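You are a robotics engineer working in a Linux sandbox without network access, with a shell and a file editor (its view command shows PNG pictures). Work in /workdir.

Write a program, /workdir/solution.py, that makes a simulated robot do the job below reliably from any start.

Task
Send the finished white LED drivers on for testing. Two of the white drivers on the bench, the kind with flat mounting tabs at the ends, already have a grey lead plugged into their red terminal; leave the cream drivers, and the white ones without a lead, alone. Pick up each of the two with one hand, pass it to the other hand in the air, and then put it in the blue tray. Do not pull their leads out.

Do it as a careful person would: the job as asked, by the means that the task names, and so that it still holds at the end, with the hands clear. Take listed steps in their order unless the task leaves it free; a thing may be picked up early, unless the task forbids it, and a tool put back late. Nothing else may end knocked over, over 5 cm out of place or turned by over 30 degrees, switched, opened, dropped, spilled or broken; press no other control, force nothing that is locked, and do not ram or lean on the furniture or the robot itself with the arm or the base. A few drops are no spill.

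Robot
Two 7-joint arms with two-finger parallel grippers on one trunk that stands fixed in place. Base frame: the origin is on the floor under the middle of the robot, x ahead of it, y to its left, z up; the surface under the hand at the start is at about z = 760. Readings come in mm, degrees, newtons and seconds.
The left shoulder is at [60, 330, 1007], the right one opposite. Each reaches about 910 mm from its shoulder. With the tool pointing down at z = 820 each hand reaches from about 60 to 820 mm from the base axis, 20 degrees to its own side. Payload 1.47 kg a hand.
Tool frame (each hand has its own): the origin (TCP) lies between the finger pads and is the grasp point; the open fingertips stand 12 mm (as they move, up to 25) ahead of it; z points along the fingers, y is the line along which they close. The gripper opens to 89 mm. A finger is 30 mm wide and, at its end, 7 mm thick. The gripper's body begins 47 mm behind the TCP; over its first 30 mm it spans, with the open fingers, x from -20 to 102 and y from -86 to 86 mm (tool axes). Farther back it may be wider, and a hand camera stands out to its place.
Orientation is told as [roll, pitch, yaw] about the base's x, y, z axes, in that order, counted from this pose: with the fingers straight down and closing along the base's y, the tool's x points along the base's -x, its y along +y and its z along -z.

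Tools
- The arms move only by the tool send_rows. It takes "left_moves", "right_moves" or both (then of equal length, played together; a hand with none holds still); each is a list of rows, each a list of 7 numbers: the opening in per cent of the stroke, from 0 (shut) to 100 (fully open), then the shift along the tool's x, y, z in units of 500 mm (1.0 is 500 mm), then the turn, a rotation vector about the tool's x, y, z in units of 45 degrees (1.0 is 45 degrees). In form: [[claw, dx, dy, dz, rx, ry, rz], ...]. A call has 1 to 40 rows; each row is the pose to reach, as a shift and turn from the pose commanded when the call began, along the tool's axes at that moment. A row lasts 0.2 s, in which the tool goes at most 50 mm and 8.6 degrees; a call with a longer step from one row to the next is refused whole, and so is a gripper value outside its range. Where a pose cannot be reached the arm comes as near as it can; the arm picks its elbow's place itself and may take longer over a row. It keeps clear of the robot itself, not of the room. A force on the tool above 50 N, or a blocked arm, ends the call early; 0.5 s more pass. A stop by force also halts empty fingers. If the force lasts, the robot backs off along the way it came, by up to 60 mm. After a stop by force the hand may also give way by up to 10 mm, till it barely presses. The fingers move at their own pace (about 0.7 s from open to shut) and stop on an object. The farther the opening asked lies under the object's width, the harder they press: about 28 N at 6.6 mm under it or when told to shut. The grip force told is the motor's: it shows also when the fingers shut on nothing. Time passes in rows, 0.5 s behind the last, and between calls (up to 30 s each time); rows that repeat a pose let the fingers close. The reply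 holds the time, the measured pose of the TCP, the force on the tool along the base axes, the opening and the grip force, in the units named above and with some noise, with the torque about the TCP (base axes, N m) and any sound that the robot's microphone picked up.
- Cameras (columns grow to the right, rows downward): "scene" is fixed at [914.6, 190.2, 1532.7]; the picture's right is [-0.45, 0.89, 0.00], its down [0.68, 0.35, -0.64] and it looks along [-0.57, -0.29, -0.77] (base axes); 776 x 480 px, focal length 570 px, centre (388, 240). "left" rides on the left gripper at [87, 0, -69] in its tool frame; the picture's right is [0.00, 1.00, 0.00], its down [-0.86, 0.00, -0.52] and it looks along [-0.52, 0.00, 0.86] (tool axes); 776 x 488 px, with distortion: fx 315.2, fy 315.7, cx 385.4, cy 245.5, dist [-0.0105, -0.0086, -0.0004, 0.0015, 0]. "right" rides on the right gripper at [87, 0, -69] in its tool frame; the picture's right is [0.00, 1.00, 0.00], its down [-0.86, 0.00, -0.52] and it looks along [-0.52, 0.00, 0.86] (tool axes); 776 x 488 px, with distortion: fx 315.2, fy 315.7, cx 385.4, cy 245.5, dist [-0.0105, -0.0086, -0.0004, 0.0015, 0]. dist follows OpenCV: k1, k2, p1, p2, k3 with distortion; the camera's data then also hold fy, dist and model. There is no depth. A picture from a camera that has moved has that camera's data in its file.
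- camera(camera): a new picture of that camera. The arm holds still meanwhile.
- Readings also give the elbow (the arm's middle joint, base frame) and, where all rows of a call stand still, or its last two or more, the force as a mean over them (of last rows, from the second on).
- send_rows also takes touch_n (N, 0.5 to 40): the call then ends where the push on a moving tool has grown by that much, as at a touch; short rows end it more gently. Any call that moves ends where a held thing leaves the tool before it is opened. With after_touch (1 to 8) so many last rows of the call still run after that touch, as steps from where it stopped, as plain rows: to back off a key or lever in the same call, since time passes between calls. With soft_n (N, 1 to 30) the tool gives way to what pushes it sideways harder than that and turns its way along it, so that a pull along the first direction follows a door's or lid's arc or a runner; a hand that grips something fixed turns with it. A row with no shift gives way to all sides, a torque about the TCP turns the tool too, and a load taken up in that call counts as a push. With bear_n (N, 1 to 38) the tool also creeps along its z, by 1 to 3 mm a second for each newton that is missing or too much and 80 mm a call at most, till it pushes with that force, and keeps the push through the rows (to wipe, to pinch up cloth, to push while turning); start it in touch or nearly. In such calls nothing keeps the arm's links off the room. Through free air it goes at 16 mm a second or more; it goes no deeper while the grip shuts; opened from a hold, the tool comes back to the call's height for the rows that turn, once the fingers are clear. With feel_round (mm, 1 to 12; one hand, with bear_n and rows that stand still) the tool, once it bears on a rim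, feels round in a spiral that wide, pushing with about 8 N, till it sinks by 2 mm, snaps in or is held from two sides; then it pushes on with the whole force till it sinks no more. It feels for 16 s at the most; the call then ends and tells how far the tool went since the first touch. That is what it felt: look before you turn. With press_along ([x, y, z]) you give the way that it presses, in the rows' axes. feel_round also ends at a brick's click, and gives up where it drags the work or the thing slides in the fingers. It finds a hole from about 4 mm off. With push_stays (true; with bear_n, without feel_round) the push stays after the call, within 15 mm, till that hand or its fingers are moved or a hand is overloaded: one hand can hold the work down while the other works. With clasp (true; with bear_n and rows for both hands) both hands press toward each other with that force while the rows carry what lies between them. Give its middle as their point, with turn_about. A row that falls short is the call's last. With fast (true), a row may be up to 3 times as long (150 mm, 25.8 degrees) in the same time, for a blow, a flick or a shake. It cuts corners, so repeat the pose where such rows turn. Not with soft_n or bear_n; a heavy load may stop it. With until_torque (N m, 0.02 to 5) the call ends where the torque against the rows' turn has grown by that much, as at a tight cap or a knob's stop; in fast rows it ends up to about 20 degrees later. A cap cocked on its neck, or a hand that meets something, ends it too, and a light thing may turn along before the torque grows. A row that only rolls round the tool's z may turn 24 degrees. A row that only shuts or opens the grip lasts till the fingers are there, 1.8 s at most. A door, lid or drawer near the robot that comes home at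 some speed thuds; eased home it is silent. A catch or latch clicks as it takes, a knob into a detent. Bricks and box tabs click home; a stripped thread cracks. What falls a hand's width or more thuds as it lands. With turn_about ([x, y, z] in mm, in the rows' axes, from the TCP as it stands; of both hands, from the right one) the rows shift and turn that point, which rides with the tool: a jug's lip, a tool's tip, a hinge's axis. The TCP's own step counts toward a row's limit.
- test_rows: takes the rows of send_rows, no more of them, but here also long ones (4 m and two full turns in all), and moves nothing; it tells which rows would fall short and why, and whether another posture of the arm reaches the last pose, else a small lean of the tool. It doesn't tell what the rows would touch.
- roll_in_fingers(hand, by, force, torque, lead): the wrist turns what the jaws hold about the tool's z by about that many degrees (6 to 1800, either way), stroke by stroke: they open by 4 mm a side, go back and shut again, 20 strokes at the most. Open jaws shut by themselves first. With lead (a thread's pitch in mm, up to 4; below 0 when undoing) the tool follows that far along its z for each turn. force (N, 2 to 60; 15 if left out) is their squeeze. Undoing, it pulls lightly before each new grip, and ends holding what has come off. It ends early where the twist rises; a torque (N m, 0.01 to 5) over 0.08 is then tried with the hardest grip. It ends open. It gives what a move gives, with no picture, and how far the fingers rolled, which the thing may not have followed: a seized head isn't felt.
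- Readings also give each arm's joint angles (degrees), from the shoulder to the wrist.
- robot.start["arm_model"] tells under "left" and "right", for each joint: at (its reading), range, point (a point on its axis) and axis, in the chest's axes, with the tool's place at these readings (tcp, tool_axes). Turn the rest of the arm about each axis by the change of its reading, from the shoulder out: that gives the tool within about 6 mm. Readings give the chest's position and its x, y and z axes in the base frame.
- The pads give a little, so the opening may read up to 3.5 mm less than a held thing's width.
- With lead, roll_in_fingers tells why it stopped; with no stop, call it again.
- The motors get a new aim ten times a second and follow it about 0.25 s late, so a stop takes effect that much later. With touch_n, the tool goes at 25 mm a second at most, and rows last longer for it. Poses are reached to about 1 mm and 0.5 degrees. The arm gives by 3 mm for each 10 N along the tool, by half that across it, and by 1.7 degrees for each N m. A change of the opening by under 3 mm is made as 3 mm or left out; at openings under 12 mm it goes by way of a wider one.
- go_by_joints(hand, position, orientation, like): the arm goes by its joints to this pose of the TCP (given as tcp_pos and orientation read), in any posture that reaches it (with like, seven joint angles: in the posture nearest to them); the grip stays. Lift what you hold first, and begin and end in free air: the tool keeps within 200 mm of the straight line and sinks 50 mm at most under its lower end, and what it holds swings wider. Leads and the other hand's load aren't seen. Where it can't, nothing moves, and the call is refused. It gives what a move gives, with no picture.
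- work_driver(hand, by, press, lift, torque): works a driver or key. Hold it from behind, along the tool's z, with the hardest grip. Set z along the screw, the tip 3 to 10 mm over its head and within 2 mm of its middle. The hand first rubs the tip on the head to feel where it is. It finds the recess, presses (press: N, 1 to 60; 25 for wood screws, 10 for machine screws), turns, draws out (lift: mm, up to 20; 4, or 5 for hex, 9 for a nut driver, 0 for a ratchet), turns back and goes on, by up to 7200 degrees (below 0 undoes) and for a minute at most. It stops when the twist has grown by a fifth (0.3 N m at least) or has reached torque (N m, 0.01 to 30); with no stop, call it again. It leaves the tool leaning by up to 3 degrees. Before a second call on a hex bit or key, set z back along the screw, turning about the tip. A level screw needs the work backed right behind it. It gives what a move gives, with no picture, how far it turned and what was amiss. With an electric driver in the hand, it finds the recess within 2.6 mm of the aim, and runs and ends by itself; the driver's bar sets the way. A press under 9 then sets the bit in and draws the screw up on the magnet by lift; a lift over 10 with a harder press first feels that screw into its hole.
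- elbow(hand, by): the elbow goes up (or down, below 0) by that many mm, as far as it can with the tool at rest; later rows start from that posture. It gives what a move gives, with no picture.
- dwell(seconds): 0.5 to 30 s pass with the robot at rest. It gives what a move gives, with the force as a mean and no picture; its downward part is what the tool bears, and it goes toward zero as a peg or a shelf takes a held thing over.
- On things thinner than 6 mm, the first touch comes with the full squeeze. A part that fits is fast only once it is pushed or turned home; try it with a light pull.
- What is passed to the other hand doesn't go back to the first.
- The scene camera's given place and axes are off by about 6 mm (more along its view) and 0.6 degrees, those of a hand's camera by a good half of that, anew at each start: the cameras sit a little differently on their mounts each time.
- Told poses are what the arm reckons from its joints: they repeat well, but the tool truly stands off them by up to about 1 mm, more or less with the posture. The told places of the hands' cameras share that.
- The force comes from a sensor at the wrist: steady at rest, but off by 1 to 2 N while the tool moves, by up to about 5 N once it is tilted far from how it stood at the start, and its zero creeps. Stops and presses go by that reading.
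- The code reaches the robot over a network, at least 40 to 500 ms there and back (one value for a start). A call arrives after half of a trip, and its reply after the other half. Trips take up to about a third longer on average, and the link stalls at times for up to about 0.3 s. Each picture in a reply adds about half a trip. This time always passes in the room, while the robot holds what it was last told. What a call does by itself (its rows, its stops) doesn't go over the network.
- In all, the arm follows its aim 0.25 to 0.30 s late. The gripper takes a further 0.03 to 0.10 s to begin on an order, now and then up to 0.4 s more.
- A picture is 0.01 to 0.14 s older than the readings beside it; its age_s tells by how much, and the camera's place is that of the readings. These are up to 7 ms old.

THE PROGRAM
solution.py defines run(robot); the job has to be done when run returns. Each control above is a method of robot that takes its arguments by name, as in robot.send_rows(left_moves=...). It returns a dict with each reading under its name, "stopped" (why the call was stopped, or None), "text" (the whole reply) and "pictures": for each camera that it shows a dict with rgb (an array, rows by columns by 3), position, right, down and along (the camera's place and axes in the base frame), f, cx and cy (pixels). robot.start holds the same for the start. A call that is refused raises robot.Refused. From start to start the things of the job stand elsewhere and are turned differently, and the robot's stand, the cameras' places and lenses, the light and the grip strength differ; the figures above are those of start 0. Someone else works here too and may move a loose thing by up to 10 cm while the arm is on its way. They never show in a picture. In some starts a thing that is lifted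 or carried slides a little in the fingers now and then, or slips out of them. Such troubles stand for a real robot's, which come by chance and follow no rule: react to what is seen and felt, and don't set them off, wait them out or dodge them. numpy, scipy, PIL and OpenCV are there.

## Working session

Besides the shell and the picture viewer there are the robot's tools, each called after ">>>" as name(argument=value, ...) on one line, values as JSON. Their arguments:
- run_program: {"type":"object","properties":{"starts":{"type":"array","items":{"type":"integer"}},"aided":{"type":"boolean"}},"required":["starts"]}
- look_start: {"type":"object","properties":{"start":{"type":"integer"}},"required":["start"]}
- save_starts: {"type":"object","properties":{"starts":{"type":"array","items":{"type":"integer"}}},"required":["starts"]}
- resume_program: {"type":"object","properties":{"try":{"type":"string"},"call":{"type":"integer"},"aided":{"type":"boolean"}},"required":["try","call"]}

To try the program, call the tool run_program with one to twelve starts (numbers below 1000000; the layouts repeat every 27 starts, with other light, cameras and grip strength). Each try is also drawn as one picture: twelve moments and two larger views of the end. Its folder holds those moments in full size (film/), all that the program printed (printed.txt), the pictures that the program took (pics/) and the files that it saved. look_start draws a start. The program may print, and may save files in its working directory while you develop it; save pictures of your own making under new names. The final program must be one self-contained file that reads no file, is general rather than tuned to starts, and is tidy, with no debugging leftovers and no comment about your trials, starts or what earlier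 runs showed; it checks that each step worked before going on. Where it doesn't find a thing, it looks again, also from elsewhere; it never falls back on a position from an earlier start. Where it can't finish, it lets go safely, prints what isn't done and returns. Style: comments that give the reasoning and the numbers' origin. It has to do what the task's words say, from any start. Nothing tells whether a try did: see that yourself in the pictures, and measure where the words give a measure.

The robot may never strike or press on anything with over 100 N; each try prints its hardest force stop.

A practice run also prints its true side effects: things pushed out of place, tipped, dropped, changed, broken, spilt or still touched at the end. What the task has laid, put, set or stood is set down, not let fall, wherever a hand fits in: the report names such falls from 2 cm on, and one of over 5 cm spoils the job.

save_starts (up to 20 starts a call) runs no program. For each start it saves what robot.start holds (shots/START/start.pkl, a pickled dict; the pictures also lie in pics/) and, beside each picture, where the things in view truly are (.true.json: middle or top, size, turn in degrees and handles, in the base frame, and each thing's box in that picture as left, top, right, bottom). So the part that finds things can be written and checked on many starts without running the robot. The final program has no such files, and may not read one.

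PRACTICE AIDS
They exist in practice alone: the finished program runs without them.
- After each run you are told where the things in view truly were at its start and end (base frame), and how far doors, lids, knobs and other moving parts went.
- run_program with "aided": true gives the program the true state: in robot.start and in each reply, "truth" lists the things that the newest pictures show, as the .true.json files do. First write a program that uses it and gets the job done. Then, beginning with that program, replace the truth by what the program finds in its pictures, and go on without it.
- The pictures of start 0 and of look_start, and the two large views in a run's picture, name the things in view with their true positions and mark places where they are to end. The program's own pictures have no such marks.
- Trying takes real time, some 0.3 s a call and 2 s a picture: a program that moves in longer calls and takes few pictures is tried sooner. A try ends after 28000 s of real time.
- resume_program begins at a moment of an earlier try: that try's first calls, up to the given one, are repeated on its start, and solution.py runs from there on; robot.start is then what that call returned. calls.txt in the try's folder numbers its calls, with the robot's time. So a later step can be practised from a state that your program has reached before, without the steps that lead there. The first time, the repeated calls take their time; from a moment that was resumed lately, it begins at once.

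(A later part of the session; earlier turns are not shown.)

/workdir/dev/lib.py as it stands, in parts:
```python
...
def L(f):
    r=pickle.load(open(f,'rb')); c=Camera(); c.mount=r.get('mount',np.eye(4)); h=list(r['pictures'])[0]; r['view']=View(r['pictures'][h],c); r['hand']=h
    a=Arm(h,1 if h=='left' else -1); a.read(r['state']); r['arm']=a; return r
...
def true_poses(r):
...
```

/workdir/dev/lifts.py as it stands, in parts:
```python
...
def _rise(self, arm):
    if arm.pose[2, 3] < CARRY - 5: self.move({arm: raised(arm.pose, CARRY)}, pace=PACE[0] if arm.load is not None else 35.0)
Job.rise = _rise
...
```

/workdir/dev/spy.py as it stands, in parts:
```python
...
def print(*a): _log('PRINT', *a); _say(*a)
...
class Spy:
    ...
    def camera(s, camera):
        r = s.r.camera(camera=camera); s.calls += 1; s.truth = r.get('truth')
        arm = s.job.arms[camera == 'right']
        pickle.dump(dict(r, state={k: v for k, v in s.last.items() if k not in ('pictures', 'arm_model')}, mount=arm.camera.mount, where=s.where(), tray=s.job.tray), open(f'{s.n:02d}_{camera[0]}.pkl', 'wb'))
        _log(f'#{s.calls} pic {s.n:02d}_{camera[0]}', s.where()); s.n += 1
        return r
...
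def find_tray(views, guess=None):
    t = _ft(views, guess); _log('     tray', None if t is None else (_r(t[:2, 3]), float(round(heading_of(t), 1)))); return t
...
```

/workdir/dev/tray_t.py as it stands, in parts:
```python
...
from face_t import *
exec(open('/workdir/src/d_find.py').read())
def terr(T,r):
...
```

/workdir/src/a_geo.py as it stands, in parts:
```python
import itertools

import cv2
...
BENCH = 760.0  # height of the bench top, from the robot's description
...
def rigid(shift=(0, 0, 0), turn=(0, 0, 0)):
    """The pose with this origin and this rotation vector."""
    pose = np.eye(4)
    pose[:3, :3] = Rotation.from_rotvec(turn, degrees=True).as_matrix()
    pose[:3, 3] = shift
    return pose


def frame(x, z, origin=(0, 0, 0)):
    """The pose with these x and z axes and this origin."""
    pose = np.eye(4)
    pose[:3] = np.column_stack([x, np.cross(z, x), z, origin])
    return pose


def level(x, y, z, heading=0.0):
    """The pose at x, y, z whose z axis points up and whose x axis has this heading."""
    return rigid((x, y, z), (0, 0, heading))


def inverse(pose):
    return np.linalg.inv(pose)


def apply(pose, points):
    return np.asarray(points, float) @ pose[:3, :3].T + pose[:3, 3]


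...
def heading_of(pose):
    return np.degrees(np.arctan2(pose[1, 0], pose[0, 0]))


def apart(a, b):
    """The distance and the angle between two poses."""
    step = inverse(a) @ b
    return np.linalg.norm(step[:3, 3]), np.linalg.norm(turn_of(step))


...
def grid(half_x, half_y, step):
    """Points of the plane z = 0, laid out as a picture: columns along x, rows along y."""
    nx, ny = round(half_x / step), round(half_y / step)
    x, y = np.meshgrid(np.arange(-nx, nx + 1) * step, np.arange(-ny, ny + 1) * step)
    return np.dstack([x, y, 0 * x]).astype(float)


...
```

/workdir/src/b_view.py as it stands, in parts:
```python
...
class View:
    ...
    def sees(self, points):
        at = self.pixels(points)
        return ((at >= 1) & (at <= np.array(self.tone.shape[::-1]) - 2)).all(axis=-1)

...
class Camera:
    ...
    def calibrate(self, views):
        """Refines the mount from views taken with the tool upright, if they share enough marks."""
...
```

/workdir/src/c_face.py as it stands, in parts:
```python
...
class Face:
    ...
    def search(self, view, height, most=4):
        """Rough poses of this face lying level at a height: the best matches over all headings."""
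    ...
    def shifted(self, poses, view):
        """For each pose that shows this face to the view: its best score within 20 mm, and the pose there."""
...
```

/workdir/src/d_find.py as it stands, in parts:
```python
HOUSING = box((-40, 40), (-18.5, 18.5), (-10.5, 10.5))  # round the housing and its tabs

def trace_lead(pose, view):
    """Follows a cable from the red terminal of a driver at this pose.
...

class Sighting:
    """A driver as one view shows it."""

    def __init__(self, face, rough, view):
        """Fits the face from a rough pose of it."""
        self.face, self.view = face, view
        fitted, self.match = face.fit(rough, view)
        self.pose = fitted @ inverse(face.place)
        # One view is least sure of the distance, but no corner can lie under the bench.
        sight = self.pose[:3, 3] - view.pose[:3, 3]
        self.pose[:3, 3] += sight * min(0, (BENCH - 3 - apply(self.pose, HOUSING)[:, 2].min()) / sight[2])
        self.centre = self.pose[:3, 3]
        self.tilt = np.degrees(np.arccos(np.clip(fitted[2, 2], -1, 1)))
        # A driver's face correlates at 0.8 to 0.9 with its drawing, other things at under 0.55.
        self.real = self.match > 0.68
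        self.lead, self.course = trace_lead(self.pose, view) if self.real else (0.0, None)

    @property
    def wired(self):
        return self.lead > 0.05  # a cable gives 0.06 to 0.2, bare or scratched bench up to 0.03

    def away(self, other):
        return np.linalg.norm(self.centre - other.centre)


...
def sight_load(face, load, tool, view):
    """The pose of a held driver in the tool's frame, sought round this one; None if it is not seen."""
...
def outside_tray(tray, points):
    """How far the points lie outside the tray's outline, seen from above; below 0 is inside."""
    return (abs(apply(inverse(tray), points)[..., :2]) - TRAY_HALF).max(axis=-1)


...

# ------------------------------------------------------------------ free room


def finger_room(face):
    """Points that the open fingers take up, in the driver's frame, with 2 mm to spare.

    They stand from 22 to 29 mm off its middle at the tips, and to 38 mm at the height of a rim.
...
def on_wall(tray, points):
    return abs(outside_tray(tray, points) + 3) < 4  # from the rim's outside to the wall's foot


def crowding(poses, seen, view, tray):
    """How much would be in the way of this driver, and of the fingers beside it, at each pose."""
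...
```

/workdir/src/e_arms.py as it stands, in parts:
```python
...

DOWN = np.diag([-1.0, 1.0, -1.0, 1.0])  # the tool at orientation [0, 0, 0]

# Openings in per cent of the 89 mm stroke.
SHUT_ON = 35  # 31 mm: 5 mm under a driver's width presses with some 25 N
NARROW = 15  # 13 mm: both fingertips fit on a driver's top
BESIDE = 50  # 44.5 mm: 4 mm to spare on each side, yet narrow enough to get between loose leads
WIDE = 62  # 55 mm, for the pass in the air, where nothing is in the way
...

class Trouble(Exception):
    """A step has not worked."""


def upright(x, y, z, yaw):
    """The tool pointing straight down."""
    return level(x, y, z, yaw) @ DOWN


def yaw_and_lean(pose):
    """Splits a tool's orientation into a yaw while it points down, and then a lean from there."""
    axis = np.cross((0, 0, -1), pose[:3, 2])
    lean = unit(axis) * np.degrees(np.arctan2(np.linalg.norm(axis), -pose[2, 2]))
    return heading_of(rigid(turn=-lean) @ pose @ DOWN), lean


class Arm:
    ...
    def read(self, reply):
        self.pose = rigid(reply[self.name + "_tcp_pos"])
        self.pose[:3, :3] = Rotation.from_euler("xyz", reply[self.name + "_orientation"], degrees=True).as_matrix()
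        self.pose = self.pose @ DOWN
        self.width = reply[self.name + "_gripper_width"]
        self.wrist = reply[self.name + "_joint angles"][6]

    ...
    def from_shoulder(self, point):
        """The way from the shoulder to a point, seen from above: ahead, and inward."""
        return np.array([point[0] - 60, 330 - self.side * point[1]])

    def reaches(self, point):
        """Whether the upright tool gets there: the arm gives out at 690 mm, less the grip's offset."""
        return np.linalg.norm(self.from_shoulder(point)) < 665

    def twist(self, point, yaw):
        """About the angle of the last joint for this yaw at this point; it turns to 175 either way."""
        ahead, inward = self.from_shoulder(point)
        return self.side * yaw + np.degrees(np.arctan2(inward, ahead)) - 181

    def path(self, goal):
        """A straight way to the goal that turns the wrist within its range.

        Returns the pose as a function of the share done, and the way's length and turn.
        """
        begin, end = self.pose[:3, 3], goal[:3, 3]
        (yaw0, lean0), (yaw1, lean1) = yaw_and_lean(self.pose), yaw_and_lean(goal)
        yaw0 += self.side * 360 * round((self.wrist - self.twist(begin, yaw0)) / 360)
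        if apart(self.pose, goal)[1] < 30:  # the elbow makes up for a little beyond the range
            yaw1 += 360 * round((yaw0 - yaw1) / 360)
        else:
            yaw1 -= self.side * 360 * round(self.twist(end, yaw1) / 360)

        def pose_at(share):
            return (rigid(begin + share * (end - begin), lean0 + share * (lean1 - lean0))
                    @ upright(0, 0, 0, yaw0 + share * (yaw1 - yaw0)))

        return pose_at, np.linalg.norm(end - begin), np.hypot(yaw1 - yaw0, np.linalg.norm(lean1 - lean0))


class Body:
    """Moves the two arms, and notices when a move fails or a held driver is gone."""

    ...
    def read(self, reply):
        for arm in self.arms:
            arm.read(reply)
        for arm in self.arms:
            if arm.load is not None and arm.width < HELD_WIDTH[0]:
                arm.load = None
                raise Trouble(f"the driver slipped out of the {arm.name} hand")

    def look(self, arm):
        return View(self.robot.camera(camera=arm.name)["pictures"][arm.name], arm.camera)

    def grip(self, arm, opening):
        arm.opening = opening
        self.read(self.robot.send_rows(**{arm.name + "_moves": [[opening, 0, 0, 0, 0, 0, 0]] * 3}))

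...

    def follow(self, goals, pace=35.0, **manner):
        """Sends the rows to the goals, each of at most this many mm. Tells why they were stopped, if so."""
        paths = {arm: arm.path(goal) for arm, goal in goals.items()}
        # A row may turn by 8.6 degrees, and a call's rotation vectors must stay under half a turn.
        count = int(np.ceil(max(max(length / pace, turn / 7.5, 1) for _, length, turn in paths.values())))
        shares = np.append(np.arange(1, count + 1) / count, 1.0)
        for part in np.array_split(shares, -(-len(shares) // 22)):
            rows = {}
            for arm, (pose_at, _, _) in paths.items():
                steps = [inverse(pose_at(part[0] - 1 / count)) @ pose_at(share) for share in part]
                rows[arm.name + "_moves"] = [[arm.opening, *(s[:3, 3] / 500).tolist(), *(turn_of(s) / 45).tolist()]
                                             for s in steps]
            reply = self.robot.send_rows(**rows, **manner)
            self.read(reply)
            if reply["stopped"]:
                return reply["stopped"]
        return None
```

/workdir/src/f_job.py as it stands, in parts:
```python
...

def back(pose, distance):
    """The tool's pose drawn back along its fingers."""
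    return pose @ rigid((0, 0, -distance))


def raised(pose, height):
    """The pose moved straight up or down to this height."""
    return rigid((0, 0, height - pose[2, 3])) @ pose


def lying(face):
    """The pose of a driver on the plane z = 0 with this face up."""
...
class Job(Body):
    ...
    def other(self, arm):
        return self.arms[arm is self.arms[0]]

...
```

```bash
cd /workdir; cat dev/spy.py dev/sab.py dev/lib.py dev/ev.py dev/lg.sh dev/show.py; ls runs; ls dev; nproc
```

```text
# ---- DEV ONLY
import pickle, time as _time, traceback
_run = run
_log = lambda *a: open('log.txt', 'a').write(' '.join(str(x) for x in a) + '\n')
_say = print
def print(*a): _log('PRINT', *a); _say(*a)
def _r(x, n=1): return np.round(np.asarray(x, float), n).tolist()
class Spy:
    def __init__(s, robot): s.r = robot; s.start = robot.start; s.Refused = robot.Refused; s.last = robot.start; s.n = 0; s.calls = 0; s.job = None; s.truth = None
    def where(s): return '>'.join(f.name for f in traceback.extract_stack() if (f.name in vars(Job) or f.name in ('grip',)) and f.name not in ('deliver','step'))
    def camera(s, camera):
        r = s.r.camera(camera=camera); s.calls += 1; s.truth = r.get('truth')
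        arm = s.job.arms[camera == 'right']
        pickle.dump(dict(r, state={k: v for k, v in s.last.items() if k not in ('pictures', 'arm_model')}, mount=arm.camera.mount, where=s.where(), tray=s.job.tray), open(f'{s.n:02d}_{camera[0]}.pkl', 'wb'))
        _log(f'#{s.calls} pic {s.n:02d}_{camera[0]}', s.where()); s.n += 1
        return r
    def __getattr__(s, name):
        def call(**k):
            w = s.where(); r = getattr(s.r, name)(**k); s.calls += 1
            if name == 'test_rows': return r
            s.last = r
            hs = [h for h in ('left', 'right') if h + '_moves' in k or k.get('hand') == h]
            _log(f'#{s.calls} t={r["time"]}', name[:4], w, *[f'{h[0]}{_r(r[h+"_tcp_pos"])}{_r(r[h+"_orientation"],0)} w{r[h+"_gripper_width"]} F{_r(r[h+"_force"],0)} J{[int(j) for j in r[h+"_joint angles"]]}'.replace(', ',',').replace('.0,',',').replace('.0]',']') for h in hs], (r['stopped'] or '')[-60:])
            if 'sabotage' in globals(): r = s.last = sabotage(s, w, r) or r
            return r
        return call
_S = Sighting.__init__
def _si(self, face, rough, view):
    _S(self, face, rough, view)
    if self.match > 0.55:
        ts = [t for t in (SPY.truth or []) if t['name'] == 'wired flanged led driver']
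        t = min(ts, key=lambda t: np.linalg.norm(t['centre'] - self.centre), default=None)
        _log('     seen', [k for k, v in globals().items() if v is face][0], _r(self.centre), 'hd', round(heading_of(self.pose)), 'tilt', round(self.tilt), 'm', round(self.match, 2), 'lead', round(self.lead, 2), 'err', t and _r(self.centre - t['centre']))
Sighting.__init__ = _si
_ft = find_tray
def find_tray(views, guess=None):
    t = _ft(views, guess); _log('     tray', None if t is None else (_r(t[:2, 3]), float(round(heading_of(t), 1)))); return t
_sl = sight_load
def sight_load(face, load, tool, view):
    l = _sl(face, load, tool, view); _log('     load', None if l is None else (_r(l[:3, 3]), _r(turn_of(l @ face.grip), 0))); return l
_J = Job.__init__
def _ji(self, robot): SPY.job = self; _J(self, robot)
Job.__init__ = _ji
def run(robot):
    global SPY
    SPY = Spy(robot); t = _time.process_time()
    try: _run(SPY)
    except Exception: _log(traceback.format_exc()); raise
    _log('END cpu', round(_time.process_time() - t))

SAB = dict(seed=1, giver=2, taker=1, busy=False, count={})
def sabotage(spy, where, reply):
    job = spy.job
    if SAB['busy'] or not job.drivers: return None
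    if 'rng' not in SAB: SAB['rng'] = np.random.default_rng([SAB['seed'], int(abs(job.tray[1, 3]))])
    rng = SAB['rng']; d = next((i for i, x in enumerate(job.drivers) if not x.done), None)
    if where == 'hand_over' and job.giver.load is not None and job.taker.load is None: role, arm = 'giver', job.giver
    elif where == 'place' and job.taker.load is not None: role, arm = 'taker', job.taker
    else: return None
    n = SAB['count'].get((d, role), 0)
    if n >= SAB[role]: return None
    SAB['count'][d, role] = n + 1; SAB['busy'] = True
    try:
        job.read(reply); job.park(job.other(arm))
        x = job.meeting[0] + rng.uniform(-20, 25)
        y = rng.uniform(-260, -60) if role == 'giver' else rng.uniform(-330, 60)
        if role == 'giver' or rng.random() < 0.5:
            lean = rng.uniform(65, 90)
            job.move({arm: upright(x, arm.side * 40, PASS, 180)})
            job.follow({arm: rigid((x, y, PASS), (-arm.side * lean, 0, 0)) @ upright(0, 0, 0, 180)})
        else:
            job.follow({arm: upright(x, y, CARRY, rng.uniform(0, 360))})
        _log('SABOTAGE', role, _r(arm.pose[:3, 3]))
        key = arm.name + '_moves'
        spy.r.send_rows(**{key: [[100, 0, 0, 0, 0, 0, 0]] * 2 + [[100, 0, 0, -0.08, 0, 0, 0], [100, 0, 0, -0.16, 0, 0, 0]] + [[100, 0, 0, -0.16, 0, 0, 0]] * 3})
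        return spy.r.send_rows(**{key: [[SHUT_ON, 0, 0, 0, 0, 0, 0]] * 4})
    finally:
        SAB['busy'] = False
import sys,pickle,glob,time
for f in sorted(glob.glob('/workdir/src/[a-z]_*.py')): exec(open(f).read())
np.set_printoptions(suppress=True,linewidth=200)
def L(f):
    r=pickle.load(open(f,'rb')); c=Camera(); c.mount=r.get('mount',np.eye(4)); h=list(r['pictures'])[0]; r['view']=View(r['pictures'][h],c); r['hand']=h
    a=Arm(h,1 if h=='left' else -1); a.read(r['state']); r['arm']=a; return r
def truth(r): return [t for t in r['truth'] if t['name']=='wired flanged led driver']
def bgr(v): return v.rgb[:,:,::-1].astype(np.uint8).copy()
def sheet(ims,cols,out='/workdir/dev/t.jpg'):
    ims=list(ims)
    while len(ims)%cols: ims.append(ims[0]*0)
    cv2.imwrite(out,np.vstack([np.hstack(ims[k:k+cols]) for k in range(0,len(ims),cols)]),[1,88])

def true_poses(r):
    out=[]
    for t in truth(r):
        c=np.array(t['centre'],float); P={}
        for n in ('terminal release button','output lead'):
            q=[np.array(u['centre'],float) for u in r['truth'] if u['name']==n and np.linalg.norm(np.array(u['centre'])-c)<45]
            if q: P[n]=min(q,key=lambda p:np.linalg.norm(p-c))-c
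        R=None
        if len(P)==2:
            R=Rotation.align_vectors([P['terminal release button'],P['output lead']],[(27.3,-9,5),(30.3,-24.5,2)])[0].as_matrix()
        out.append((c,R))
    return out
import sys,re
# compact event view: ev.py run [first_call last_call]
run=sys.argv[1]; lo=int(sys.argv[2]) if len(sys.argv)>2 else 0; hi=int(sys.argv[3]) if len(sys.argv)>3 else 9999
out=[];n=0;pic='';where=''
for l in open(f'/workdir/runs/{run}/log.txt'):
    l=l.rstrip(); m=re.match(r'#(\d+) ',l)
    if m: n=int(m[1])
    if not lo<=n<=hi: continue
    p=l.split()
    if m and p[1]=='pic': pic,where=p[2],p[3] if len(p)>3 else ''
    elif m:
        w=p[3]
        if w.endswith('grip') and 'pick' in w: out.append(f'#{n}grip{p[5]}')
        elif w.endswith('slide') and (not out or not out[-1].endswith('slide')): out.append(f'#{n}slide')
        elif 'tool got' in l and 'pick' in w: out.append(f'#{n}touch')
        elif w.endswith('grip') and ('hand_over' in w or 'set_down' in w): out.append(f'#{n}{w.split(">")[-2]}')
    elif p[0]=='seen':
        if 'find_all' in where: continue
        g=re.match(r'\s+seen (\w)\w+ \[(.*?)\] hd (\S+) tilt (\S+) m (\S+) lead (\S+) err (.*)',l)
        try: e=eval(g[7]); e=round(sum(x*x for x in e)**.5)
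        except Exception: e='-'
        if 'survey' in where and (e=='-' or e>60 or float(g[5])<0.62): continue
        out.append(f'{pic}:{g[1]}t{g[4]}m{g[5][2:]}l{g[6][2:]}e{e}')
    elif p[0] in('SABOTAGE','PRINT'): out.append('\n'+f'#{n} '+l[:90].replace('PRINT ','').replace('Trouble: the ',''))
    elif p[0] not in('tray','load','END'): out.append('\n'+l)
print(' '.join(out))
#!/bin/bash
# compact log: lg.sh run_dir [from_pattern] 
sed 's/ J\[[^]]*\]//g; s/ send / /; s/ t=[0-9.]*//' /workdir/runs/$1/log.txt | grep -v "survey" | cut -c1-170
import sys,pickle,cv2,numpy as np,os
def mont(files,out='/workdir/dev/t.jpg',cols=2,sc=1):
    ims=[]
    for f in files:
        r=pickle.load(open(f,'rb'))
        for k,p in r['pictures'].items():
            im=p['rgb'][:,:,::-1].copy(); im=cv2.copyMakeBorder(im,0,488-im.shape[0],0,0,0)
            cv2.putText(im,os.path.basename(os.path.dirname(f))+'/'+os.path.basename(f)[:-4]+' '+k,(5,20),0,0.6,(0,0,255),2); ims.append(im)
    while len(ims)%cols: ims.append(ims[0]*0)
    m=np.vstack([np.hstack(ims[k:k+cols]) for k in range(0,len(ims),cols)])
    cv2.imwrite(out,cv2.resize(m,None,fx=sc,fy=sc,interpolation=cv2.INTER_AREA),[1,90])
if __name__=='__main__': mont(sys.argv[1:])
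003_start0
004_start0
005_start0
006_start0
007_start1
007_start10
007_start11
007_start12
007_start2
007_start3
007_start4
007_start5
007_start6
007_start7
007_start8
007_start9
008_start12
008_start13
008_start14
008_start7
009_start12
009_start7
010_start1
010_start2
010_start3
010_start4
010_start5
010_start6
010_start8
010_start9
011_start3
012_start12
012_start7
013_start4
013_start7
014_start1
014_start2
014_start3
014_start4
015_start1
015_start4
016_start4
017_start12
017_start4
017_start7
018_start4
019_start4
020_start4
aided.py
base.py
cal_t.py
carton.py
col_t.py
ev.py
face_t.py
find_t.py
geo.py
hand_v.py
inhand.py
kin.py
lead_v.py
lg.sh
lib.py
lifts.py
m_left_0.jpg
m_left_12.jpg
m_left_18.jpg
m_left_24.jpg
m_left_6.jpg
m_right_0.jpg
m_right_12.jpg
m_right_18.jpg
m_right_24.jpg
m_right_6.jpg
m_scene_0.jpg
m_scene_12.jpg
m_scene_18.jpg
m_scene_24.jpg
m_scene_6.jpg
mont.py
motion0.py
sab.py
show.py
spy.py
src_v1
survey.py
t.jpg
t1.py
t2.py
tex.npz
tex.py
tex2.py
tray_t.py
tray_v.py
2
```

View /workdir/start0/pics/000_scene.png

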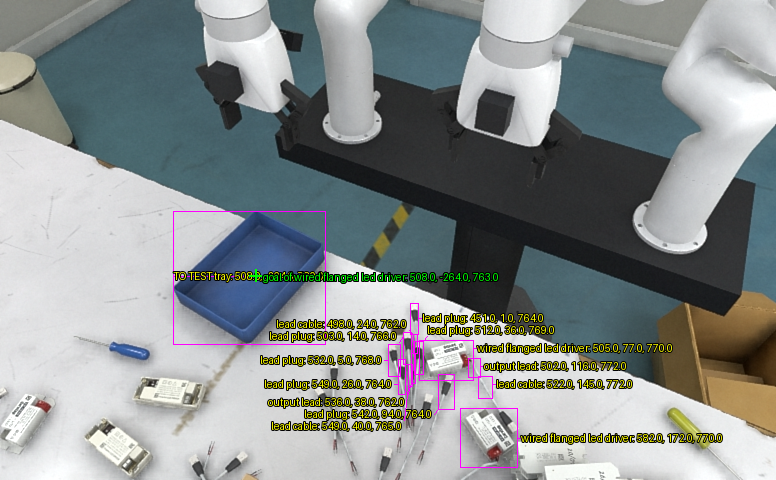

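```bash
cd /workdir; cp -r src dev/src_v2; python3 - <<'E'
import re
p='src/d_find.py'; s=open(p).read()
a=s.index('class Sighting:'); b=s.index('def sight_load(')
new='''class Lie:
    """How a driver lies: its pose, and the face that it shows."""

    def __init__(self, face, pose):
        self.face, self.pose = face, pose
        self.centre, self.top = pose[:3, 3], pose @ face.place
        self.tilt = np.degrees(np.arccos(np.clip(self.top[2, 2], -1, 1)))

    def away(self, other):
        return np.linalg.norm(self.centre - other.centre)

    def moved(self, by):
        return Lie(self.face, by @ self.pose)


class Sighting(Lie):
    """A driver as one view shows it."""

    def __init__(self, face, rough, view):
        """Fits the face from a rough pose of it."""
        fitted, self.match = face.fit(rough, view)
        pose = fitted @ inverse(face.place)
        # One view tells the distance only by the size: to a pixel, which is 5 per cent at 300 mm.
        # Within that the driver is taken to rest on the bench, and it never lies under it.
        sight = pose[:3, 3] - view.pose[:3, 3]
        to_bench = (BENCH - 1 - apply(pose, HOUSING)[:, 2].min()) / sight[2]
        super().__init__(face, rigid(sight * min(to_bench, np.linalg.norm(sight) / 6000)) @ pose)
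        self.view = view
        # A face correlates with its drawing at 0.8 to 0.9, at about 0.65 where a wall shades or
        # partly hides it; other things stay under 0.55.
        self.real, self.likely = self.match > 0.68, self.match > 0.58
        self.lead, self.course = trace_lead(self.pose, view) if self.likely else (0.0, None)
        self.wired = self.lead > 0.05  # a cable gives 0.06 to 0.2, bare or scratched bench up to 0.03


def distinct(sightings):
    """The best sighting of each driver, wired ones first. Centres lie a housing's width apart at least."""
    drivers = []
    for sighting in sorted((s for s in sightings if s.real), key=lambda s: (not s.wired, -s.match)):
        if all(sighting.away(known) > 30 for known in drivers):
            drivers.append(sighting)
    return drivers


def sight_level(views, faces=FACES, lifts=(0,)):
    """Sightings of drivers that lie about level with one of these faces up, this far above the bench."""
    return [Sighting(face, rough, view) for view, face, lift in itertools.product(views, faces, lifts)
            for rough in face.search(view, BENCH + face.height + lift)]


def sight_tilted(view, point, headings):
    """Sightings of a driver in any attitude, with its centre near a point.

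    The stiff lead cannot point into the bench, so the driver can only be rolled lead upward.
    """
    poses = [level(*point, heading) @ rigid(turn=(0, pitch, 0)) @ rigid(turn=(-roll, 0, 0))
             for heading in headings for pitch in (-22, 0, 22) for roll in range(0, 181, 18)]
    tries = [(score, face, rough) for face in FACES
             for score, rough in face.shifted([pose @ face.place for pose in poses], view)]
    return [Sighting(face, rough, view) for _, face, rough in sorted(tries, key=lambda t: -t[0])[:5]]


def sight_near(lie, view):
    """The best sighting of a driver that should lie about like this."""
    seen = [Sighting(lie.face, lie.top, view)]
    if seen[0].match < 0.8:
        seen += sight_tilted(view, lie.centre, heading_of(lie.pose) + np.arange(-30, 31, 10))
    return max(seen, key=lambda s: s.match)


'''
s=s[:a]+new+s[b:]
s=s.replace('HOUSING = box(','FACES = LABEL, PLATE\nHOUSING = box(')
s=s.replace('\n\n\n\n\n# ------------------------------------------------------------------ free room','\n\n\n# ------------------------------------------------------------------ free room')
open(p,'w').write(s)
E
cat > dev/t1.py <<'E'
exec(open('/workdir/dev/lib.py').read())
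rows=[]
for f in sorted(glob.glob('/workdir/runs/01[2-4]_start*/*.pkl')):
    r=L(f)
    if not r.get('truth') or 'place' in r['where'] and 'set_down' not in r['where'] or 'hand_over' in r['where']: continue
    v=r['view']
    for c,R in true_poses(r):
        if R is None or c[2]>BENCH+45 or not v.sees(c): continue
        P=np.eye(4);P[:3,:3]=R;P[:3,3]=c
        face=LABEL if R[2,2]>0 else PLATE
        fitted,m=face.fit(P@face.place,v)
        if m<0.68: continue
        s=Sighting(face,P@face.place,v)
        raw=(fitted@inverse(face.place))[:3,3]
        rows.append((np.linalg.norm(c-v.pose[:3,3]),np.linalg.norm(raw-c),np.linalg.norm(s.centre-c),np.linalg.norm((raw-c)[:2]),np.linalg.norm((s.centre-c)[:2]),m))
a=np.array(rows)
for lo,hi in ((0,150),(150,220),(220,300),(300,380),(380,700)):
    k=a[(a[:,0]>lo)&(a[:,0]<=hi)]
    if len(k): print(lo,hi,len(k),'mean',k[:,1:].mean(0).round(2),'max',k[:,1:5].max(0).round(1))
E
time python3 dev/t1.py
```

```text
0 150 14 mean [2.22 2.47 1.57 1.59 0.85] max [4.4 5.3 2.9 2.9]
150 220 80 mean [2.79 2.43 1.88 1.48 0.88] max [8.2 5.3 5.4 3. ]
220 300 84 mean [8.39 4.22 3.8  2.34 0.84] max [32.6 21.6 12.3 11.3]
300 380 36 mean [13.39  5.87  8.04  4.15  0.83] max [40.6 22.9 29.1 18.9]
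380 700 17 mean [11.43  5.04  8.9   4.49  0.84] max [25.7  9.8 21.2  9. ]
real	0m46.684s
user	0m42.688s
sys	0m3.696s
```

```bash
cd /workdir; grep -n "^class \|^def " src/d_find.py; python3 - <<'E'
p='/workdir/src/e_arms.py'; s=open(p).read()
s=s.replace('''DOWN = np.diag([-1.0, 1.0, -1.0, 1.0])  # the tool at orientation [0, 0, 0]
''','''DOWN = np.diag([-1.0, 1.0, -1.0, 1.0])  # the tool at orientation [0, 0, 0]
CARRY = BENCH + 190  # TCP height for travel: what hangs from the hand clears the stacks, 125 mm tall
''')
s=s.replace("presses with some 25 N","presses with about 18 N")
s=s.replace('''class Trouble(Exception):
    """A step has not worked."""
''','''class Trouble(Exception):
    """A step has not worked."""


class DeadEnd(Trouble):
    """A step has not worked, and it has used up its own ways of trying again."""
''')
s=s.replace('''def yaw_and_lean(pose):''','''def back(pose, distance):
    """The tool's pose drawn back along its fingers."""
    return pose @ rigid((0, 0, -distance))


def raised(pose, height):
    """The pose moved straight up or down to this height."""
    return rigid((0, 0, height - pose[2, 3])) @ pose


def yaw_and_lean(pose):''')
a=s.index('    def twist(self'); b=s.index('        def pose_at(share):')
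s=s[:a]+'''    def twist(self, point, yaw):
        """About the angle of the last joint for this yaw at this point; it turns to 175 either way."""
        ahead, inward = self.from_shoulder(point)
        return self.side * yaw + np.degrees(np.arctan2(inward, ahead)) - 181

    def yaw_for(self, point, twist):
        return self.side * (twist - self.twist(point, 0))

    def arrived(self, goal):
        """Whether the tool stands at the goal. The wrist's range leaves a gap of 10 degrees."""
        gap, angle = apart(self.pose, goal)
        return gap < 3 and angle < (7 if abs(self.wrist) > 172 else 2.5)

    def path(self, goal):
        """A straight way to the goal that turns the wrist within its range.

        Returns the pose as a function of the share done, and the way's length and turn.
        """
        begin, end = self.pose[:3, 3], goal[:3, 3]
        (yaw0, lean0), (yaw1, lean1) = yaw_and_lean(self.pose), yaw_and_lean(goal)
        if min(begin[2], end[2]) < CARRY - 10:  # among the things on the bench, never the long way round
            yaw1 += 360 * round((yaw0 - yaw1) / 360)
        else:
            wrist = self.wrist + self.twist(end, yaw1) - self.twist(begin, yaw0)
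            yaw1 -= self.side * 360 * round(wrist / 360)

'''+s[b:]
a=s.index('    def grip(self'); b=s.index('    def follow(self')
s=s[:a]+'''    def send(self, **order):
        """Sends rows. Tells why they were stopped, if so."""
        try:
            reply = self.robot.send_rows(**order)
        except self.robot.Refused as refusal:
            raise Trouble(f"a move was refused ({refusal})") from refusal
        self.read(reply)
        return reply["stopped"]

    def grip(self, arm, opening):
        arm.opening = opening
        self.send(**{arm.name + "_moves": [[opening, 0, 0, 0, 0, 0, 0]] * 3})

    def move(self, goals, **manner):
        """Takes each arm to its goal. Tells whether a touch (see touch_n) ended the move."""
        for _ in range(2):  # a second go after a stop for no lasting reason, or to make up a shortfall
            stopped = self.follow(goals, **manner)
            if stopped and "as much as was asked" in stopped:
                return True
            short = [arm for arm, goal in goals.items() if not arm.arrived(goal)]
            if not short:
                return False
            if stopped and "left the tool" not in stopped:
                break
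        raise Trouble(f"the {short[0].name} arm did not get where it should ({stopped or 'out of reach'})")

'''+s[b:]
s=s.replace('''            reply = self.robot.send_rows(**rows, **manner)
            self.read(reply)
            if reply["stopped"]:
                return reply["stopped"]
''','''            stopped = self.send(**rows, **manner)
            if stopped:
                return stopped
''')
s='\n\n'+s.lstrip('\n')
open(p,'w').write(s)
E
grep -n "touch\|stop\|tool got" runs/013_start7/log.txt | cut -c1-260 | head; python3 dev/ev.py 013_start7; tail -5 src/e_arms.py | cat -A | tail -4
```

```text
5:def trace_lead(pose, view):
23:class Lie:
38:class Sighting(Lie):
58:def distinct(sightings):
67:def sight_level(views, faces=FACES, lifts=(0,)):
73:def sight_tilted(view, point, headings):
85:def sight_near(lie, view):
93:def sight_load(face, load, tool, view):
118:def outside_tray(tray, points):
123:def tray_evidence(view):
134:def find_tray(views, guess=None):
173:def finger_room(face):
182:def on_wall(tray, points):
186:def crowding(poses, seen, view, tray):
28:#19 t=35.7 send pick l[547.8,133.9,790.7][0,0,134] w44.7 F[-0,-0,1] J[-16,32,41,114,-30,44,-4] ose now lies on the row's line, as far along as the tool got
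31:#22 t=39.9 send pick>slide l[554.4,125.5,805.8][0,0,134] w12.8 F[-0,-0,0] J[-15,31,41,111,-28,47,-4] ose now lies on the row's line, as far along as the tool got
66:#50 t=80.8 send place>set_down r[578.2,-251.5,790.9][0,0,-154] w36.3 F[-0,0,0] J[147,-33,-135,114,-33,45,6] ose now lies on the row's line, as far along as the tool got
103:#79 t=135.4 send place>set_down r[586.2,-346.2,791.8][0,-1,26] w36.8 F[0,0,-0] J[148,-28,-148,114,-21,41,166] ose now lies on the row's line, as far along as the tool got
08_l:Lt4m89l2e2 09_l:Lt4m86l19e2 #19touch #21slide #22touch #23slide 10_l:Lt4m91l18e2 11_l:Lt3m91l17e1 12_l:Lt3m87l2e2 #34gripw35.7 #41hand_over #42hand_over #51set_down 16_r:Pt1m91l33e3 
#53 True 17_l:Lt3m9l17e0 18_l:Lt3m8l27e2 #63gripw35.7 #70hand_over #71hand_over #80set_down 22_r:Pt2m89l2e4 
#82 True
                return stopped$
        return None$
$
$
```

```bash
cd /workdir; cat > src/f_job.py <<'E'

# ------------------------------------------------------------------ the job

PASS = BENCH + 220  # TCP height of the pass: the lead hangs down by 140 mm, over a rim 40 mm high
OVERVIEW = 110  # from this far over its grip the camera sees a driver, its lead and the room round it
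CLOSE = 48  # from this far it sees the place to 2 mm, and the fingertips are still 25 mm clear
MISHAPS = 12  # as many are put up with for each driver: slips come by chance, also several in a row


def lying(face):
    """The pose of a driver on the plane z = 0 with this face up."""
    return rigid((0, 0, 10.5), (0, 0, 0) if face is LABEL else (0, 180, 0))


class Driver:
    """One of the two drivers that are to be sent on."""

    def __init__(self, lie, hand):
        self.lie = lie  # as it was last seen, or as it should lie now
        self.hand = hand  # the arm that last dealt with it
        self.lost = False  # it has to be looked for
        self.passed = False
        self.laid = False  # set down in the tray by the hand that it was passed to
        self.done = False  # and seen lying there since
        self.mishaps = 0


class Job(Body):
    def __init__(self, robot):
        super().__init__(robot)
        self.drivers = []
        self.tray = None
        self.giver, self.taker = self.arms
        self.meeting = None  # x and y of the pass

    def other(self, arm):
        return self.arms[arm is self.arms[0]]

    # ---- looking

    def survey(self, spots):
        """Looks at a spot of the bench with each of these arms, from three sides."""
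        views = {arm: [] if arm.camera.pairs else [self.look(arm)] for arm in spots}
        twists = (-155, -65, 25)
        for twist in twists if min(arm.wrist for arm in spots) < -65 else twists[::-1]:
            for arm in spots:
                arm.opening = 100  # wide open, the fingers hide least
            self.move({arm: upright(*spot, PASS, arm.yaw_for(spot, twist)) for arm, spot in spots.items()})
            for arm in spots:
                views[arm].append(self.look(arm))
        for arm in spots:
            if not arm.camera.calibrated:
                arm.camera.calibrate(views[arm])
        return [view for arm in spots for view in views[arm][-3:]]

    def sweeps(self):
        """Views of the bench, from further places each time that more are asked for.

        Each shows some 250 mm round its spot; up to x = 590 the hand keeps off the cartons at the back.
        """
        for x, y in ((520, 200), (590, 330), (450, 450), (420, 170)):
            yield self.survey({arm: (x, arm.side * y) for arm in self.arms})

    def find_all(self):
        """Finds the tray and the two wired drivers, and shares the work out between the hands."""
        views, wired = [], []
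        for fresh in self.sweeps():
            views += fresh
            self.tray = find_tray(views)
            wired = [s for s in distinct(sight_level(views, [LABEL])) if s.wired]
            if len(wired) < 2:
                wired = [s for s in distinct(sight_level(views, lifts=(0, 20))) if s.wired]
            if len(wired) >= 2 and self.tray is not None and all(arm.camera.calibrated for arm in self.arms):
                break
        if self.tray is None or not wired:
            raise DeadEnd("the blue tray was not found" if wired else "no wired white driver was found")
        wired = sorted(wired, key=lambda s: -s.lead)[:2]
        x, y, _ = np.mean([s.centre for s in wired], axis=0)
        self.giver, self.taker = self.arms[::1 if y > self.tray[1, 3] else -1]
        # The drivers lie well in from the bench's edge, so what slips in a pass there stays on the bench.
        self.meeting = np.clip(x, 480, 595), 60 * self.taker.side
        # The one nearer the tray goes first, so that the other is not carried over it.
        wired.sort(key=lambda s: np.linalg.norm(s.centre - self.tray[:3, 3]))
        self.drivers = [Driver(s, self.giver) for s in wired]

    def tell_apart(self, driver, sightings):
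        """Of these sightings, the wired one nearest to where this driver was, leaving out the other driver."""
        wired = [s for s in distinct(sightings) if s.wired]
        for other in self.drivers:
            nearest = min(wired, key=other.lie.away, default=None)
            if other is not driver and not other.lost and nearest and nearest.away(other.lie) < 30:
                wired.remove(nearest)
        return min(wired, key=driver.lie.away, default=None)

    def recognise(self, driver, view):
        """Notes how a driver lies in a view that should show it. Tells whether it does."""
        seen = sight_near(driver.lie, view)
        if not seen.real:  # someone may have moved it
            seen = self.tell_apart(driver, sight_level([view])) or seen
        if seen.likely:
            driver.lie = seen
        return seen.likely

    def look_again(self, arm, driver):
        if not self.recognise(driver, self.look(arm)):
            raise Trouble("the driver is not where it was")

    def update_tray(self, views, guess=None):
        """Takes over the tray's pose as these views show it. Tells by how far it has moved, or None."""
        tray = find_tray(views, guess)
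        if tray is None:
            return None
        if apart(tray, self.tray)[1] > 90:  # it looks the same turned end for end
            tray = tray @ level(0, 0, 0, 180)
        for driver in self.drivers:
            if driver.laid:  # it goes where the tray goes
                driver.lie = driver.lie.moved(tray @ inverse(self.tray))
        moved, self.tray = apart(tray, self.tray)[0], tray
        return moved

    def find_again(self, driver):
        """Looks for a lost driver, first round the place where it was lost and then all over the bench."""
        spot = np.clip(driver.lie.centre[:2], (450, -450), (590, 450))
        near = self.survey({self.arms[bool(spot[1] < 0)]: spot})
        for views in itertools.chain([near], self.sweeps()):
            self.update_tray(views)
            for lifts in ((0,), (18, 36)):  # on the bench, or else propped up on something
                seen = self.tell_apart(driver, sight_level(views, lifts=lifts))
                if seen:
                    driver.lie, driver.lost = seen, False
                    driver.done = driver.laid = driver.laid and self.in_tray(driver)
                    return
        raise DeadEnd("it was lost and could not be found again")

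    def in_tray(self, driver):
        """Whether it lies within the walls and under the rim."""
        return (outside_tray(self.tray, apply(driver.lie.pose, HOUSING)).max() < 2
                and driver.lie.centre[2] < BENCH + TRAY_RIM - 10)

    def feel_load(self, arm, view):
        """Notes how the driver sits in the hand now: it may have slid in the fingers."""
        load = sight_load(arm.face, arm.load, arm.pose, view)
        if load is not None:
            arm.load = load

    # ---- picking up

    def rise(self, arm):
        if arm.pose[2, 3] < CARRY - 5:
            self.move({arm: raised(arm.pose, CARRY)})

    def parking(self, arm):
        """Out to its own side, where the other arm can pass it."""
        return upright(400, arm.side * 400, PASS + 20, 180)

    def park(self, arm):
        if apart(arm.pose, self.parking(arm))[0] > 5:
            self.rise(arm)
            self.move({arm: self.parking(arm)})

    def grasp_of(self, lie):
        """The tool's pose for gripping a driver as it lies."""
        top = lie.top
        if lie.tilt < 7:  # one view gives tilt to 4 degrees and height to 3 mm: within that, it lies flat
            flat = BENCH + lie.face.height + (TRAY_FLOOR if outside_tray(self.tray, lie.centre) < 0 else 0)
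            top = level(*top[:2, 3], top[2, 3] if top[2, 3] > flat + 4 else flat, heading_of(top))
        return top @ inverse(lie.face.place) @ lie.face.grip

    def hover(self, arm, driver):
        """Brings the open hand upright over a driver, by looking and correcting in turn."""
        def over():
            grasp = self.grasp_of(driver.lie)
            return upright(*grasp[:3, 3] + (0, 0, OVERVIEW), yaw_and_lean(grasp)[0])

        arm.opening = BESIDE
        for _ in range(4):
            goal = over()
            if np.linalg.norm(goal[:2, 3] - arm.pose[:2, 3]) > 60 or apart(goal, arm.pose)[1] > 45:
                self.rise(arm)
                self.move({arm: raised(goal, max(CARRY, goal[2, 3]))})
            self.move({arm: goal}, touch_n=5)
            self.look_again(arm, driver)
            gap, angle = apart(goal, over())
            if gap < 15 and angle < 12:
                return
        raise Trouble("the driver does not keep its place")

    def take(self, arm, driver, slack):
        """Lowers the fingers beside a driver and shuts them. Tells whether they hold it.

        A shallow grip would let it pivot out, so they must get within slack of the full depth.
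        """
        aim = self.grasp_of(driver.lie)
        if self.move({arm: back(aim, CLOSE)}, touch_n=4):
            return False
        self.look_again(arm, driver)
        grasp = self.grasp_of(driver.lie)
        gap, angle = apart(aim, grasp)
        if gap > 12 or angle > 15:
            return False
        for distance in (30, 0):  # into line first, then straight down
            if self.move({arm: back(grasp, distance)}, touch_n=3):
                break
        short = -apply(inverse(grasp), arm.pose[:3, 3])[2]
        if short < slack:
            if short > 1:
                self.move({arm: back(arm.pose, 1)})  # off what the fingers have touched
            self.grip(arm, SHUT_ON)
            if arm.gripping:
                arm.face, arm.load = driver.lie.face, rigid((0, 0, short)) @ inverse(driver.lie.face.grip)
                return True
            self.grip(arm, BESIDE)
        self.move({arm: back(grasp, CLOSE)})
        return False

    def slide(self, arm, driver):
        """Slides a driver to freer room nearby, with the fingertips pressed on its top."""
        seen = driver.lie
        # A longer way has to be clearly better: the lead sweeps along, over whatever lies there.
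        shifts = [s for s in grid(45, 45, 3.0).reshape(-1, 3) if 8 < np.linalg.norm(s) < 45]
        costs = crowding([rigid(s) @ seen.pose for s in shifts], seen, seen.view, self.tray)
        shift = rigid(shifts[np.argmin(costs + 0.003 * np.linalg.norm(shifts, axis=1))])
        press = upright(*seen.top[:3, 3] + (0, 0, 25), yaw_and_lean(arm.pose)[0])  # nearly shut fingers stand out 25 mm
        arm.opening = NARROW
        self.move({arm: back(press, 25)}, touch_n=4)
        if self.move({arm: back(press, -10)}, touch_n=3):
            self.follow({arm: shift @ arm.pose}, pace=4.0, bear_n=5)  # the pads hold better than the bench
            driver.lie = seen.moved(shift)
        self.move({arm: back(arm.pose, 25)})

    def pick(self, arm, driver):
        """Takes a driver off the bench and lifts it; where a finger finds no room, makes some first."""
        driver.hand = arm
        self.park(self.other(arm))
        hindered = None  # how it lay when the fingers last failed to get it
        for attempt in range(12):
            self.hover(arm, driver)
            lie = driver.lie
            if on_wall(self.tray, apply(lie.pose, finger_room(lie.face))).any() or hindered and lie.away(hindered) < 8:
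                self.slide(arm, driver)
                hindered = None
            elif self.take(arm, driver, slack=3.5 + 0.6 * attempt):
                self.rise(arm)
                return
            else:
                hindered = lie
        raise DeadEnd("the fingers found no room beside it")

    # ---- passing and setting down

    def hand_over(self, driver):
        """Passes the driver in the air, with the hands level and face to face.

        Each hand grips its own end from its own face, so the taker's grip is as deep as the giver's.
        """
        giver, taker, (x, y) = self.giver, self.taker, self.meeting
        offer = frame((1, 0, 0), (0, -giver.side, 0), (x, y, PASS))  # the cameras point away from the trunk
        other_face = PLATE if giver.face is LABEL else LABEL
        beside = giver.face.grip[0, 3] - other_face.grip[0, 3]
        taker.opening = WIDE
        self.move({giver: upright(x, y + giver.side * 60, PASS, 180),
                   taker: upright(x, y + taker.side * 250, PASS, 180)})
        self.move({giver: offer, taker: offer @ rigid((beside, 0, 100), (180, 0, 0))})
        self.feel_load(giver, self.look(giver))
        depth = apply(giver.load, other_face.grip[:3, 3])[2]
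        take = giver.pose @ rigid((beside, 0, depth), (180, 0, 0))
        self.move({taker: back(take, 30)})
        if self.move({taker: take}, touch_n=5):
            raise Trouble("the taking hand met something")
        self.grip(taker, SHUT_ON)
        if not taker.gripping:
            raise Trouble("the taking hand got no grip")
        taker.load, taker.face = inverse(taker.pose) @ giver.pose @ giver.load, other_face
        giver.load, driver.hand = None, taker
        self.grip(giver, WIDE)
        driver.passed = True
        self.move({giver: back(giver.pose, 100)})
        self.move({giver: self.parking(giver), taker: upright(x, y + taker.side * 120, PASS, 180)})

    def slots(self, face):
        """The two poses of a driver in the tray: across its ends, each lead running along it.

        45 mm from the middle leaves room for a finger at the wall and for the lead's 135 mm; 8 mm
        toward the red end lets each lead pass the tab of the other driver.
        """
        return [self.tray @ level(0, 0, TRAY_FLOOR, heading) @ lying(face) @ rigid((8, 45, 0))
                for heading in (90, 270)]

    def view_tray(self, arm, yaw):
        """A view of the whole tray from above, looking about for it if it has been moved."""
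        self.rise(arm)
        for _ in range(3):
            self.move({arm: upright(*arm.toward(self.tray[:2, 3]), CARRY, yaw)})
            view = self.look(arm)
            moved = self.update_tray([view])
            if moved is None:
                self.update_tray(self.survey({arm: arm.toward(self.tray[:2, 3])}))
            elif moved < 25:  # else part of it may have been out of sight
                return view
        raise Trouble("the tray does not keep its place")

    def place(self, driver):
        """Sets the held driver down in the tray, and makes sure of all that should lie there."""
        arm = self.taker
        inside = [d.lie.centre for d in self.drivers if d is not driver and self.in_tray(d)]

        def cost(slot):  # 80 mm between centres leaves room for a finger; then the least turn of the wrist
            crowd = sum(max(0, 80 - np.linalg.norm(slot[:3, 3] - centre)) for centre in inside)
            return 10 * crowd + arm.path(raised(slot @ inverse(arm.load), CARRY))[2]

        which = int(np.argmin([cost(slot) for slot in self.slots(arm.face)]))

        def release():
            return self.slots(arm.face)[which] @ inverse(arm.load)

        self.feel_load(arm, self.view_tray(arm, yaw_and_lean(release())[0]))
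        self.move({arm: back(release(), 60)})  # a finger's tips clear the rim by 20 mm
        moved = self.update_tray([self.look(arm)], self.tray)
        if moved is None or moved > 8:
            raise Trouble("the tray is not where it was")
        self.set_down(arm, driver, release())
        driver.laid = True
        view = self.view_tray(arm, yaw_and_lean(arm.pose)[0])
        for each in self.drivers:
            if each.laid:
                each.done = self.recognise(each, view) and self.in_tray(each)
                each.lost = not each.done
        if not driver.done:
            raise Trouble("the driver is not seen lying in the tray")

    def put_aside(self, arm, driver):
        """Sets the held driver down on bare bench, where both hands reach it."""
        x, _ = self.meeting
        self.rise(arm)
        self.park(self.other(arm))
        self.move({arm: upright(x, 0, PASS, 180)})
        view = self.look(arm)
        self.feel_load(arm, view)
        spots = [p for p in apply(rigid((x, 0, 0)), grid(80, 150, 10.0).reshape(-1, 3))
                 if all(a.reaches(p, 15) for a in self.arms) and outside_tray(self.tray, p) > 40]
        poses = [level(*p[:2], BENCH, heading) @ lying(arm.face) for p in spots for heading in range(0, 360, 45)]
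        release = poses[np.argmin(crowding(poses, driver.lie, view, self.tray))] @ inverse(arm.load)
        self.move({arm: raised(release, CARRY)})
        self.set_down(arm, driver, release)

    def set_down(self, arm, driver, release):
        """Lowers the held driver till it bears, lets go and draws the hand off."""
        for height in (60, 25, -8):  # the last is past its place, so that it is sure to touch
            if self.move({arm: raised(release, release[2, 3] + height)}, **({"touch_n": 2.5} if height < 60 else {})):
                break
        # On a lead it bears 4 mm early. Higher up it would fall off what it has met, so try afresh.
        if arm.pose[2, 3] > release[2, 3] + 12 and driver.mishaps < MISHAPS / 2:
            raise Trouble("something lies where the driver should go")
        driver.lie, arm.load = Lie(arm.face, arm.pose @ arm.load), None
        self.grip(arm, BESIDE)
        self.move({arm: back(arm.pose, CLOSE)})

    # ---- the whole

    def step(self, driver):
        """Does the next thing that this driver needs."""
        giver, taker = self.giver, self.taker
        if giver.load is not None:
            self.hand_over(driver)
        elif taker.load is not None and driver.passed:
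            self.place(driver)
        elif taker.load is not None:  # only fetched, from where the giver could not reach it
            self.put_aside(taker, driver)
        elif driver.lost:
            self.find_again(driver)
        elif taker.reaches(driver.lie.centre) and (driver.passed or not giver.reaches(driver.lie.centre)):
            self.pick(taker, driver)  # once it is passed, it stays the taker's job
        elif giver.reaches(driver.lie.centre):
            driver.passed = False
            self.pick(giver, driver)
        else:
            raise DeadEnd("it lies out of reach")

    def draw_back(self):
        """Gets the empty hands out of the way: straight back along the fingers first."""
        empty = [arm for arm in self.arms if arm.load is None and apart(arm.pose, self.parking(arm))[0] > 5]
        for arm in empty:
            with contextlib.suppress(Trouble):
                if arm.opening == SHUT_ON:
                    self.grip(arm, BESIDE)
                if arm.pose[2, 3] < CARRY - 5 or arm.pose[2, 2] > -0.5:
                    self.follow({arm: back(arm.pose, 80)})
        for arm in empty:
            with contextlib.suppress(Trouble):
                self.park(arm)

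    def let_go(self, driver):
        """On giving up: a held driver is laid on bare bench, or else on whatever is under the hand."""
        for arm in self.arms:
            with contextlib.suppress(Trouble):
                if arm.load is not None:
                    self.put_aside(arm, driver)
            with contextlib.suppress(Trouble):
                if arm.load is not None:
                    self.follow({arm: raised(arm.pose, BENCH)}, touch_n=3)
            arm.load = None
        self.draw_back()

    def deliver(self, driver):
        """Works on a driver till it lies in the tray, or has to be given up."""
        while not driver.done and driver.mishaps < MISHAPS:
            try:
                self.step(driver)
            except Trouble as trouble:
                print(f"Setback: {trouble}.")
                driver.mishaps += MISHAPS if isinstance(trouble, DeadEnd) else 1
                under_hand = Lie(driver.lie.face, raised(driver.hand.pose, BENCH))
                self.draw_back()
                if all(arm.load is None for arm in self.arms) and not driver.lost:
                    driver.lie, driver.lost = under_hand if self.slipped else driver.lie, True
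        if not driver.done:
            self.let_go(driver)


def run(robot):
    job = Job(robot)
    try:
        job.find_all()
    except Trouble as trouble:
        print(f"Setback: {trouble}.")
    for driver in 2 * job.drivers:  # twice, in case the second has disturbed the first
        job.deliver(driver)
    job.draw_back()
    left = 2 - sum(driver.done for driver in job.drivers)
    print(f"Not done: {left} of the two drivers not set down in the tray." if left else "Both drivers lie in the tray.")
E
python3 - <<'E'
p='/workdir/src/f_job.py'; s=open(p).read()
s=s.replace('''                under_hand = Lie(driver.lie.face, raised(driver.hand.pose, BENCH))
                self.draw_back()
                if all(arm.load is None for arm in self.arms) and not driver.lost:
                    driver.lie, driver.lost = under_hand if self.slipped else driver.lie, True
''','''                if not driver.lost:
                    driver.last_spot = driver.hand.pose[:2, 3].copy()
                self.draw_back()
                driver.lost = all(arm.load is None for arm in self.arms)
''')
s=s.replace('''        self.lost = False  # it has to be looked for
''','''        self.lost = False  # it has to be looked for
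        self.last_spot = lie.centre[:2]  # where that search begins
''')
s=s.replace("spot = np.clip(driver.lie.centre[:2], (450, -450), (590, 450))","spot = np.clip(driver.last_spot, (450, -450), (590, 450))")
s=s.replace("                each.lost = not each.done\n","                each.lost, each.last_spot = not each.done, self.tray[:2, 3]\n")
s=s.replace('''            for arm in spots:
                arm.opening = 100  # wide open, the fingers hide least
            self.move(''','''            self.move(''')
s=s.replace('''        twists = (-155, -65, 25)
''','''        for arm in spots:
            if arm.load is None:
                arm.opening = 100  # wide open, the fingers hide least
        twists = (-155, -65, 25)
''')
open(p,'w').write(s)
p='/workdir/src/e_arms.py'; s=open(p).read()
s=s.replace('''    def reaches(self, point):
        """Whether the upright tool gets there: the arm gives out at 690 mm, less the grip's offset."""
        return np.linalg.norm(self.from_shoulder(point)) < 665
''','''    def reaches(self, point, spare=0):
        return np.linalg.norm(self.from_shoulder(point)) < REACH - spare

    def toward(self, point):
        """The x and y nearest to the point that the hand reaches."""
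        way = self.from_shoulder(point)
        ahead, inward = way * min(1, REACH / np.linalg.norm(way))
        return 60 + ahead, self.side * (330 - inward)
''')
s=s.replace('''stacks, 125 mm tall
''','''stacks, 125 mm tall
REACH = 665.0  # from under the shoulder: at that height the upright tool gets to 690 mm, less a grip's offset
''')
s=s.rstrip('\n')+'\n\n'
open(p,'w').write(s)
p='/workdir/src/a_geo.py'; s=open(p).read()
s=s.replace("import itertools\n","import contextlib\nimport itertools\n")
open(p,'w').write(s)
p='/workdir/dev/spy.py'; s=open(p).read()
s=s.replace("if f.name in vars(Job) or","if f.name in vars(Job) or").replace("if self.match > 0.55:","if self.match > 0.58:")
open(p,'w').write(s)
p='/workdir/dev/ev.py'; s=open(p).read()
s=s.replace("w.endswith('slide') and","w.endswith('slide') and").replace("'Trouble: the '","'Setback: the '")
open(p,'w').write(s)
E
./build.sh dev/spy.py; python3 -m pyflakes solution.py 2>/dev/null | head
```

```text
1202 solution.py
```

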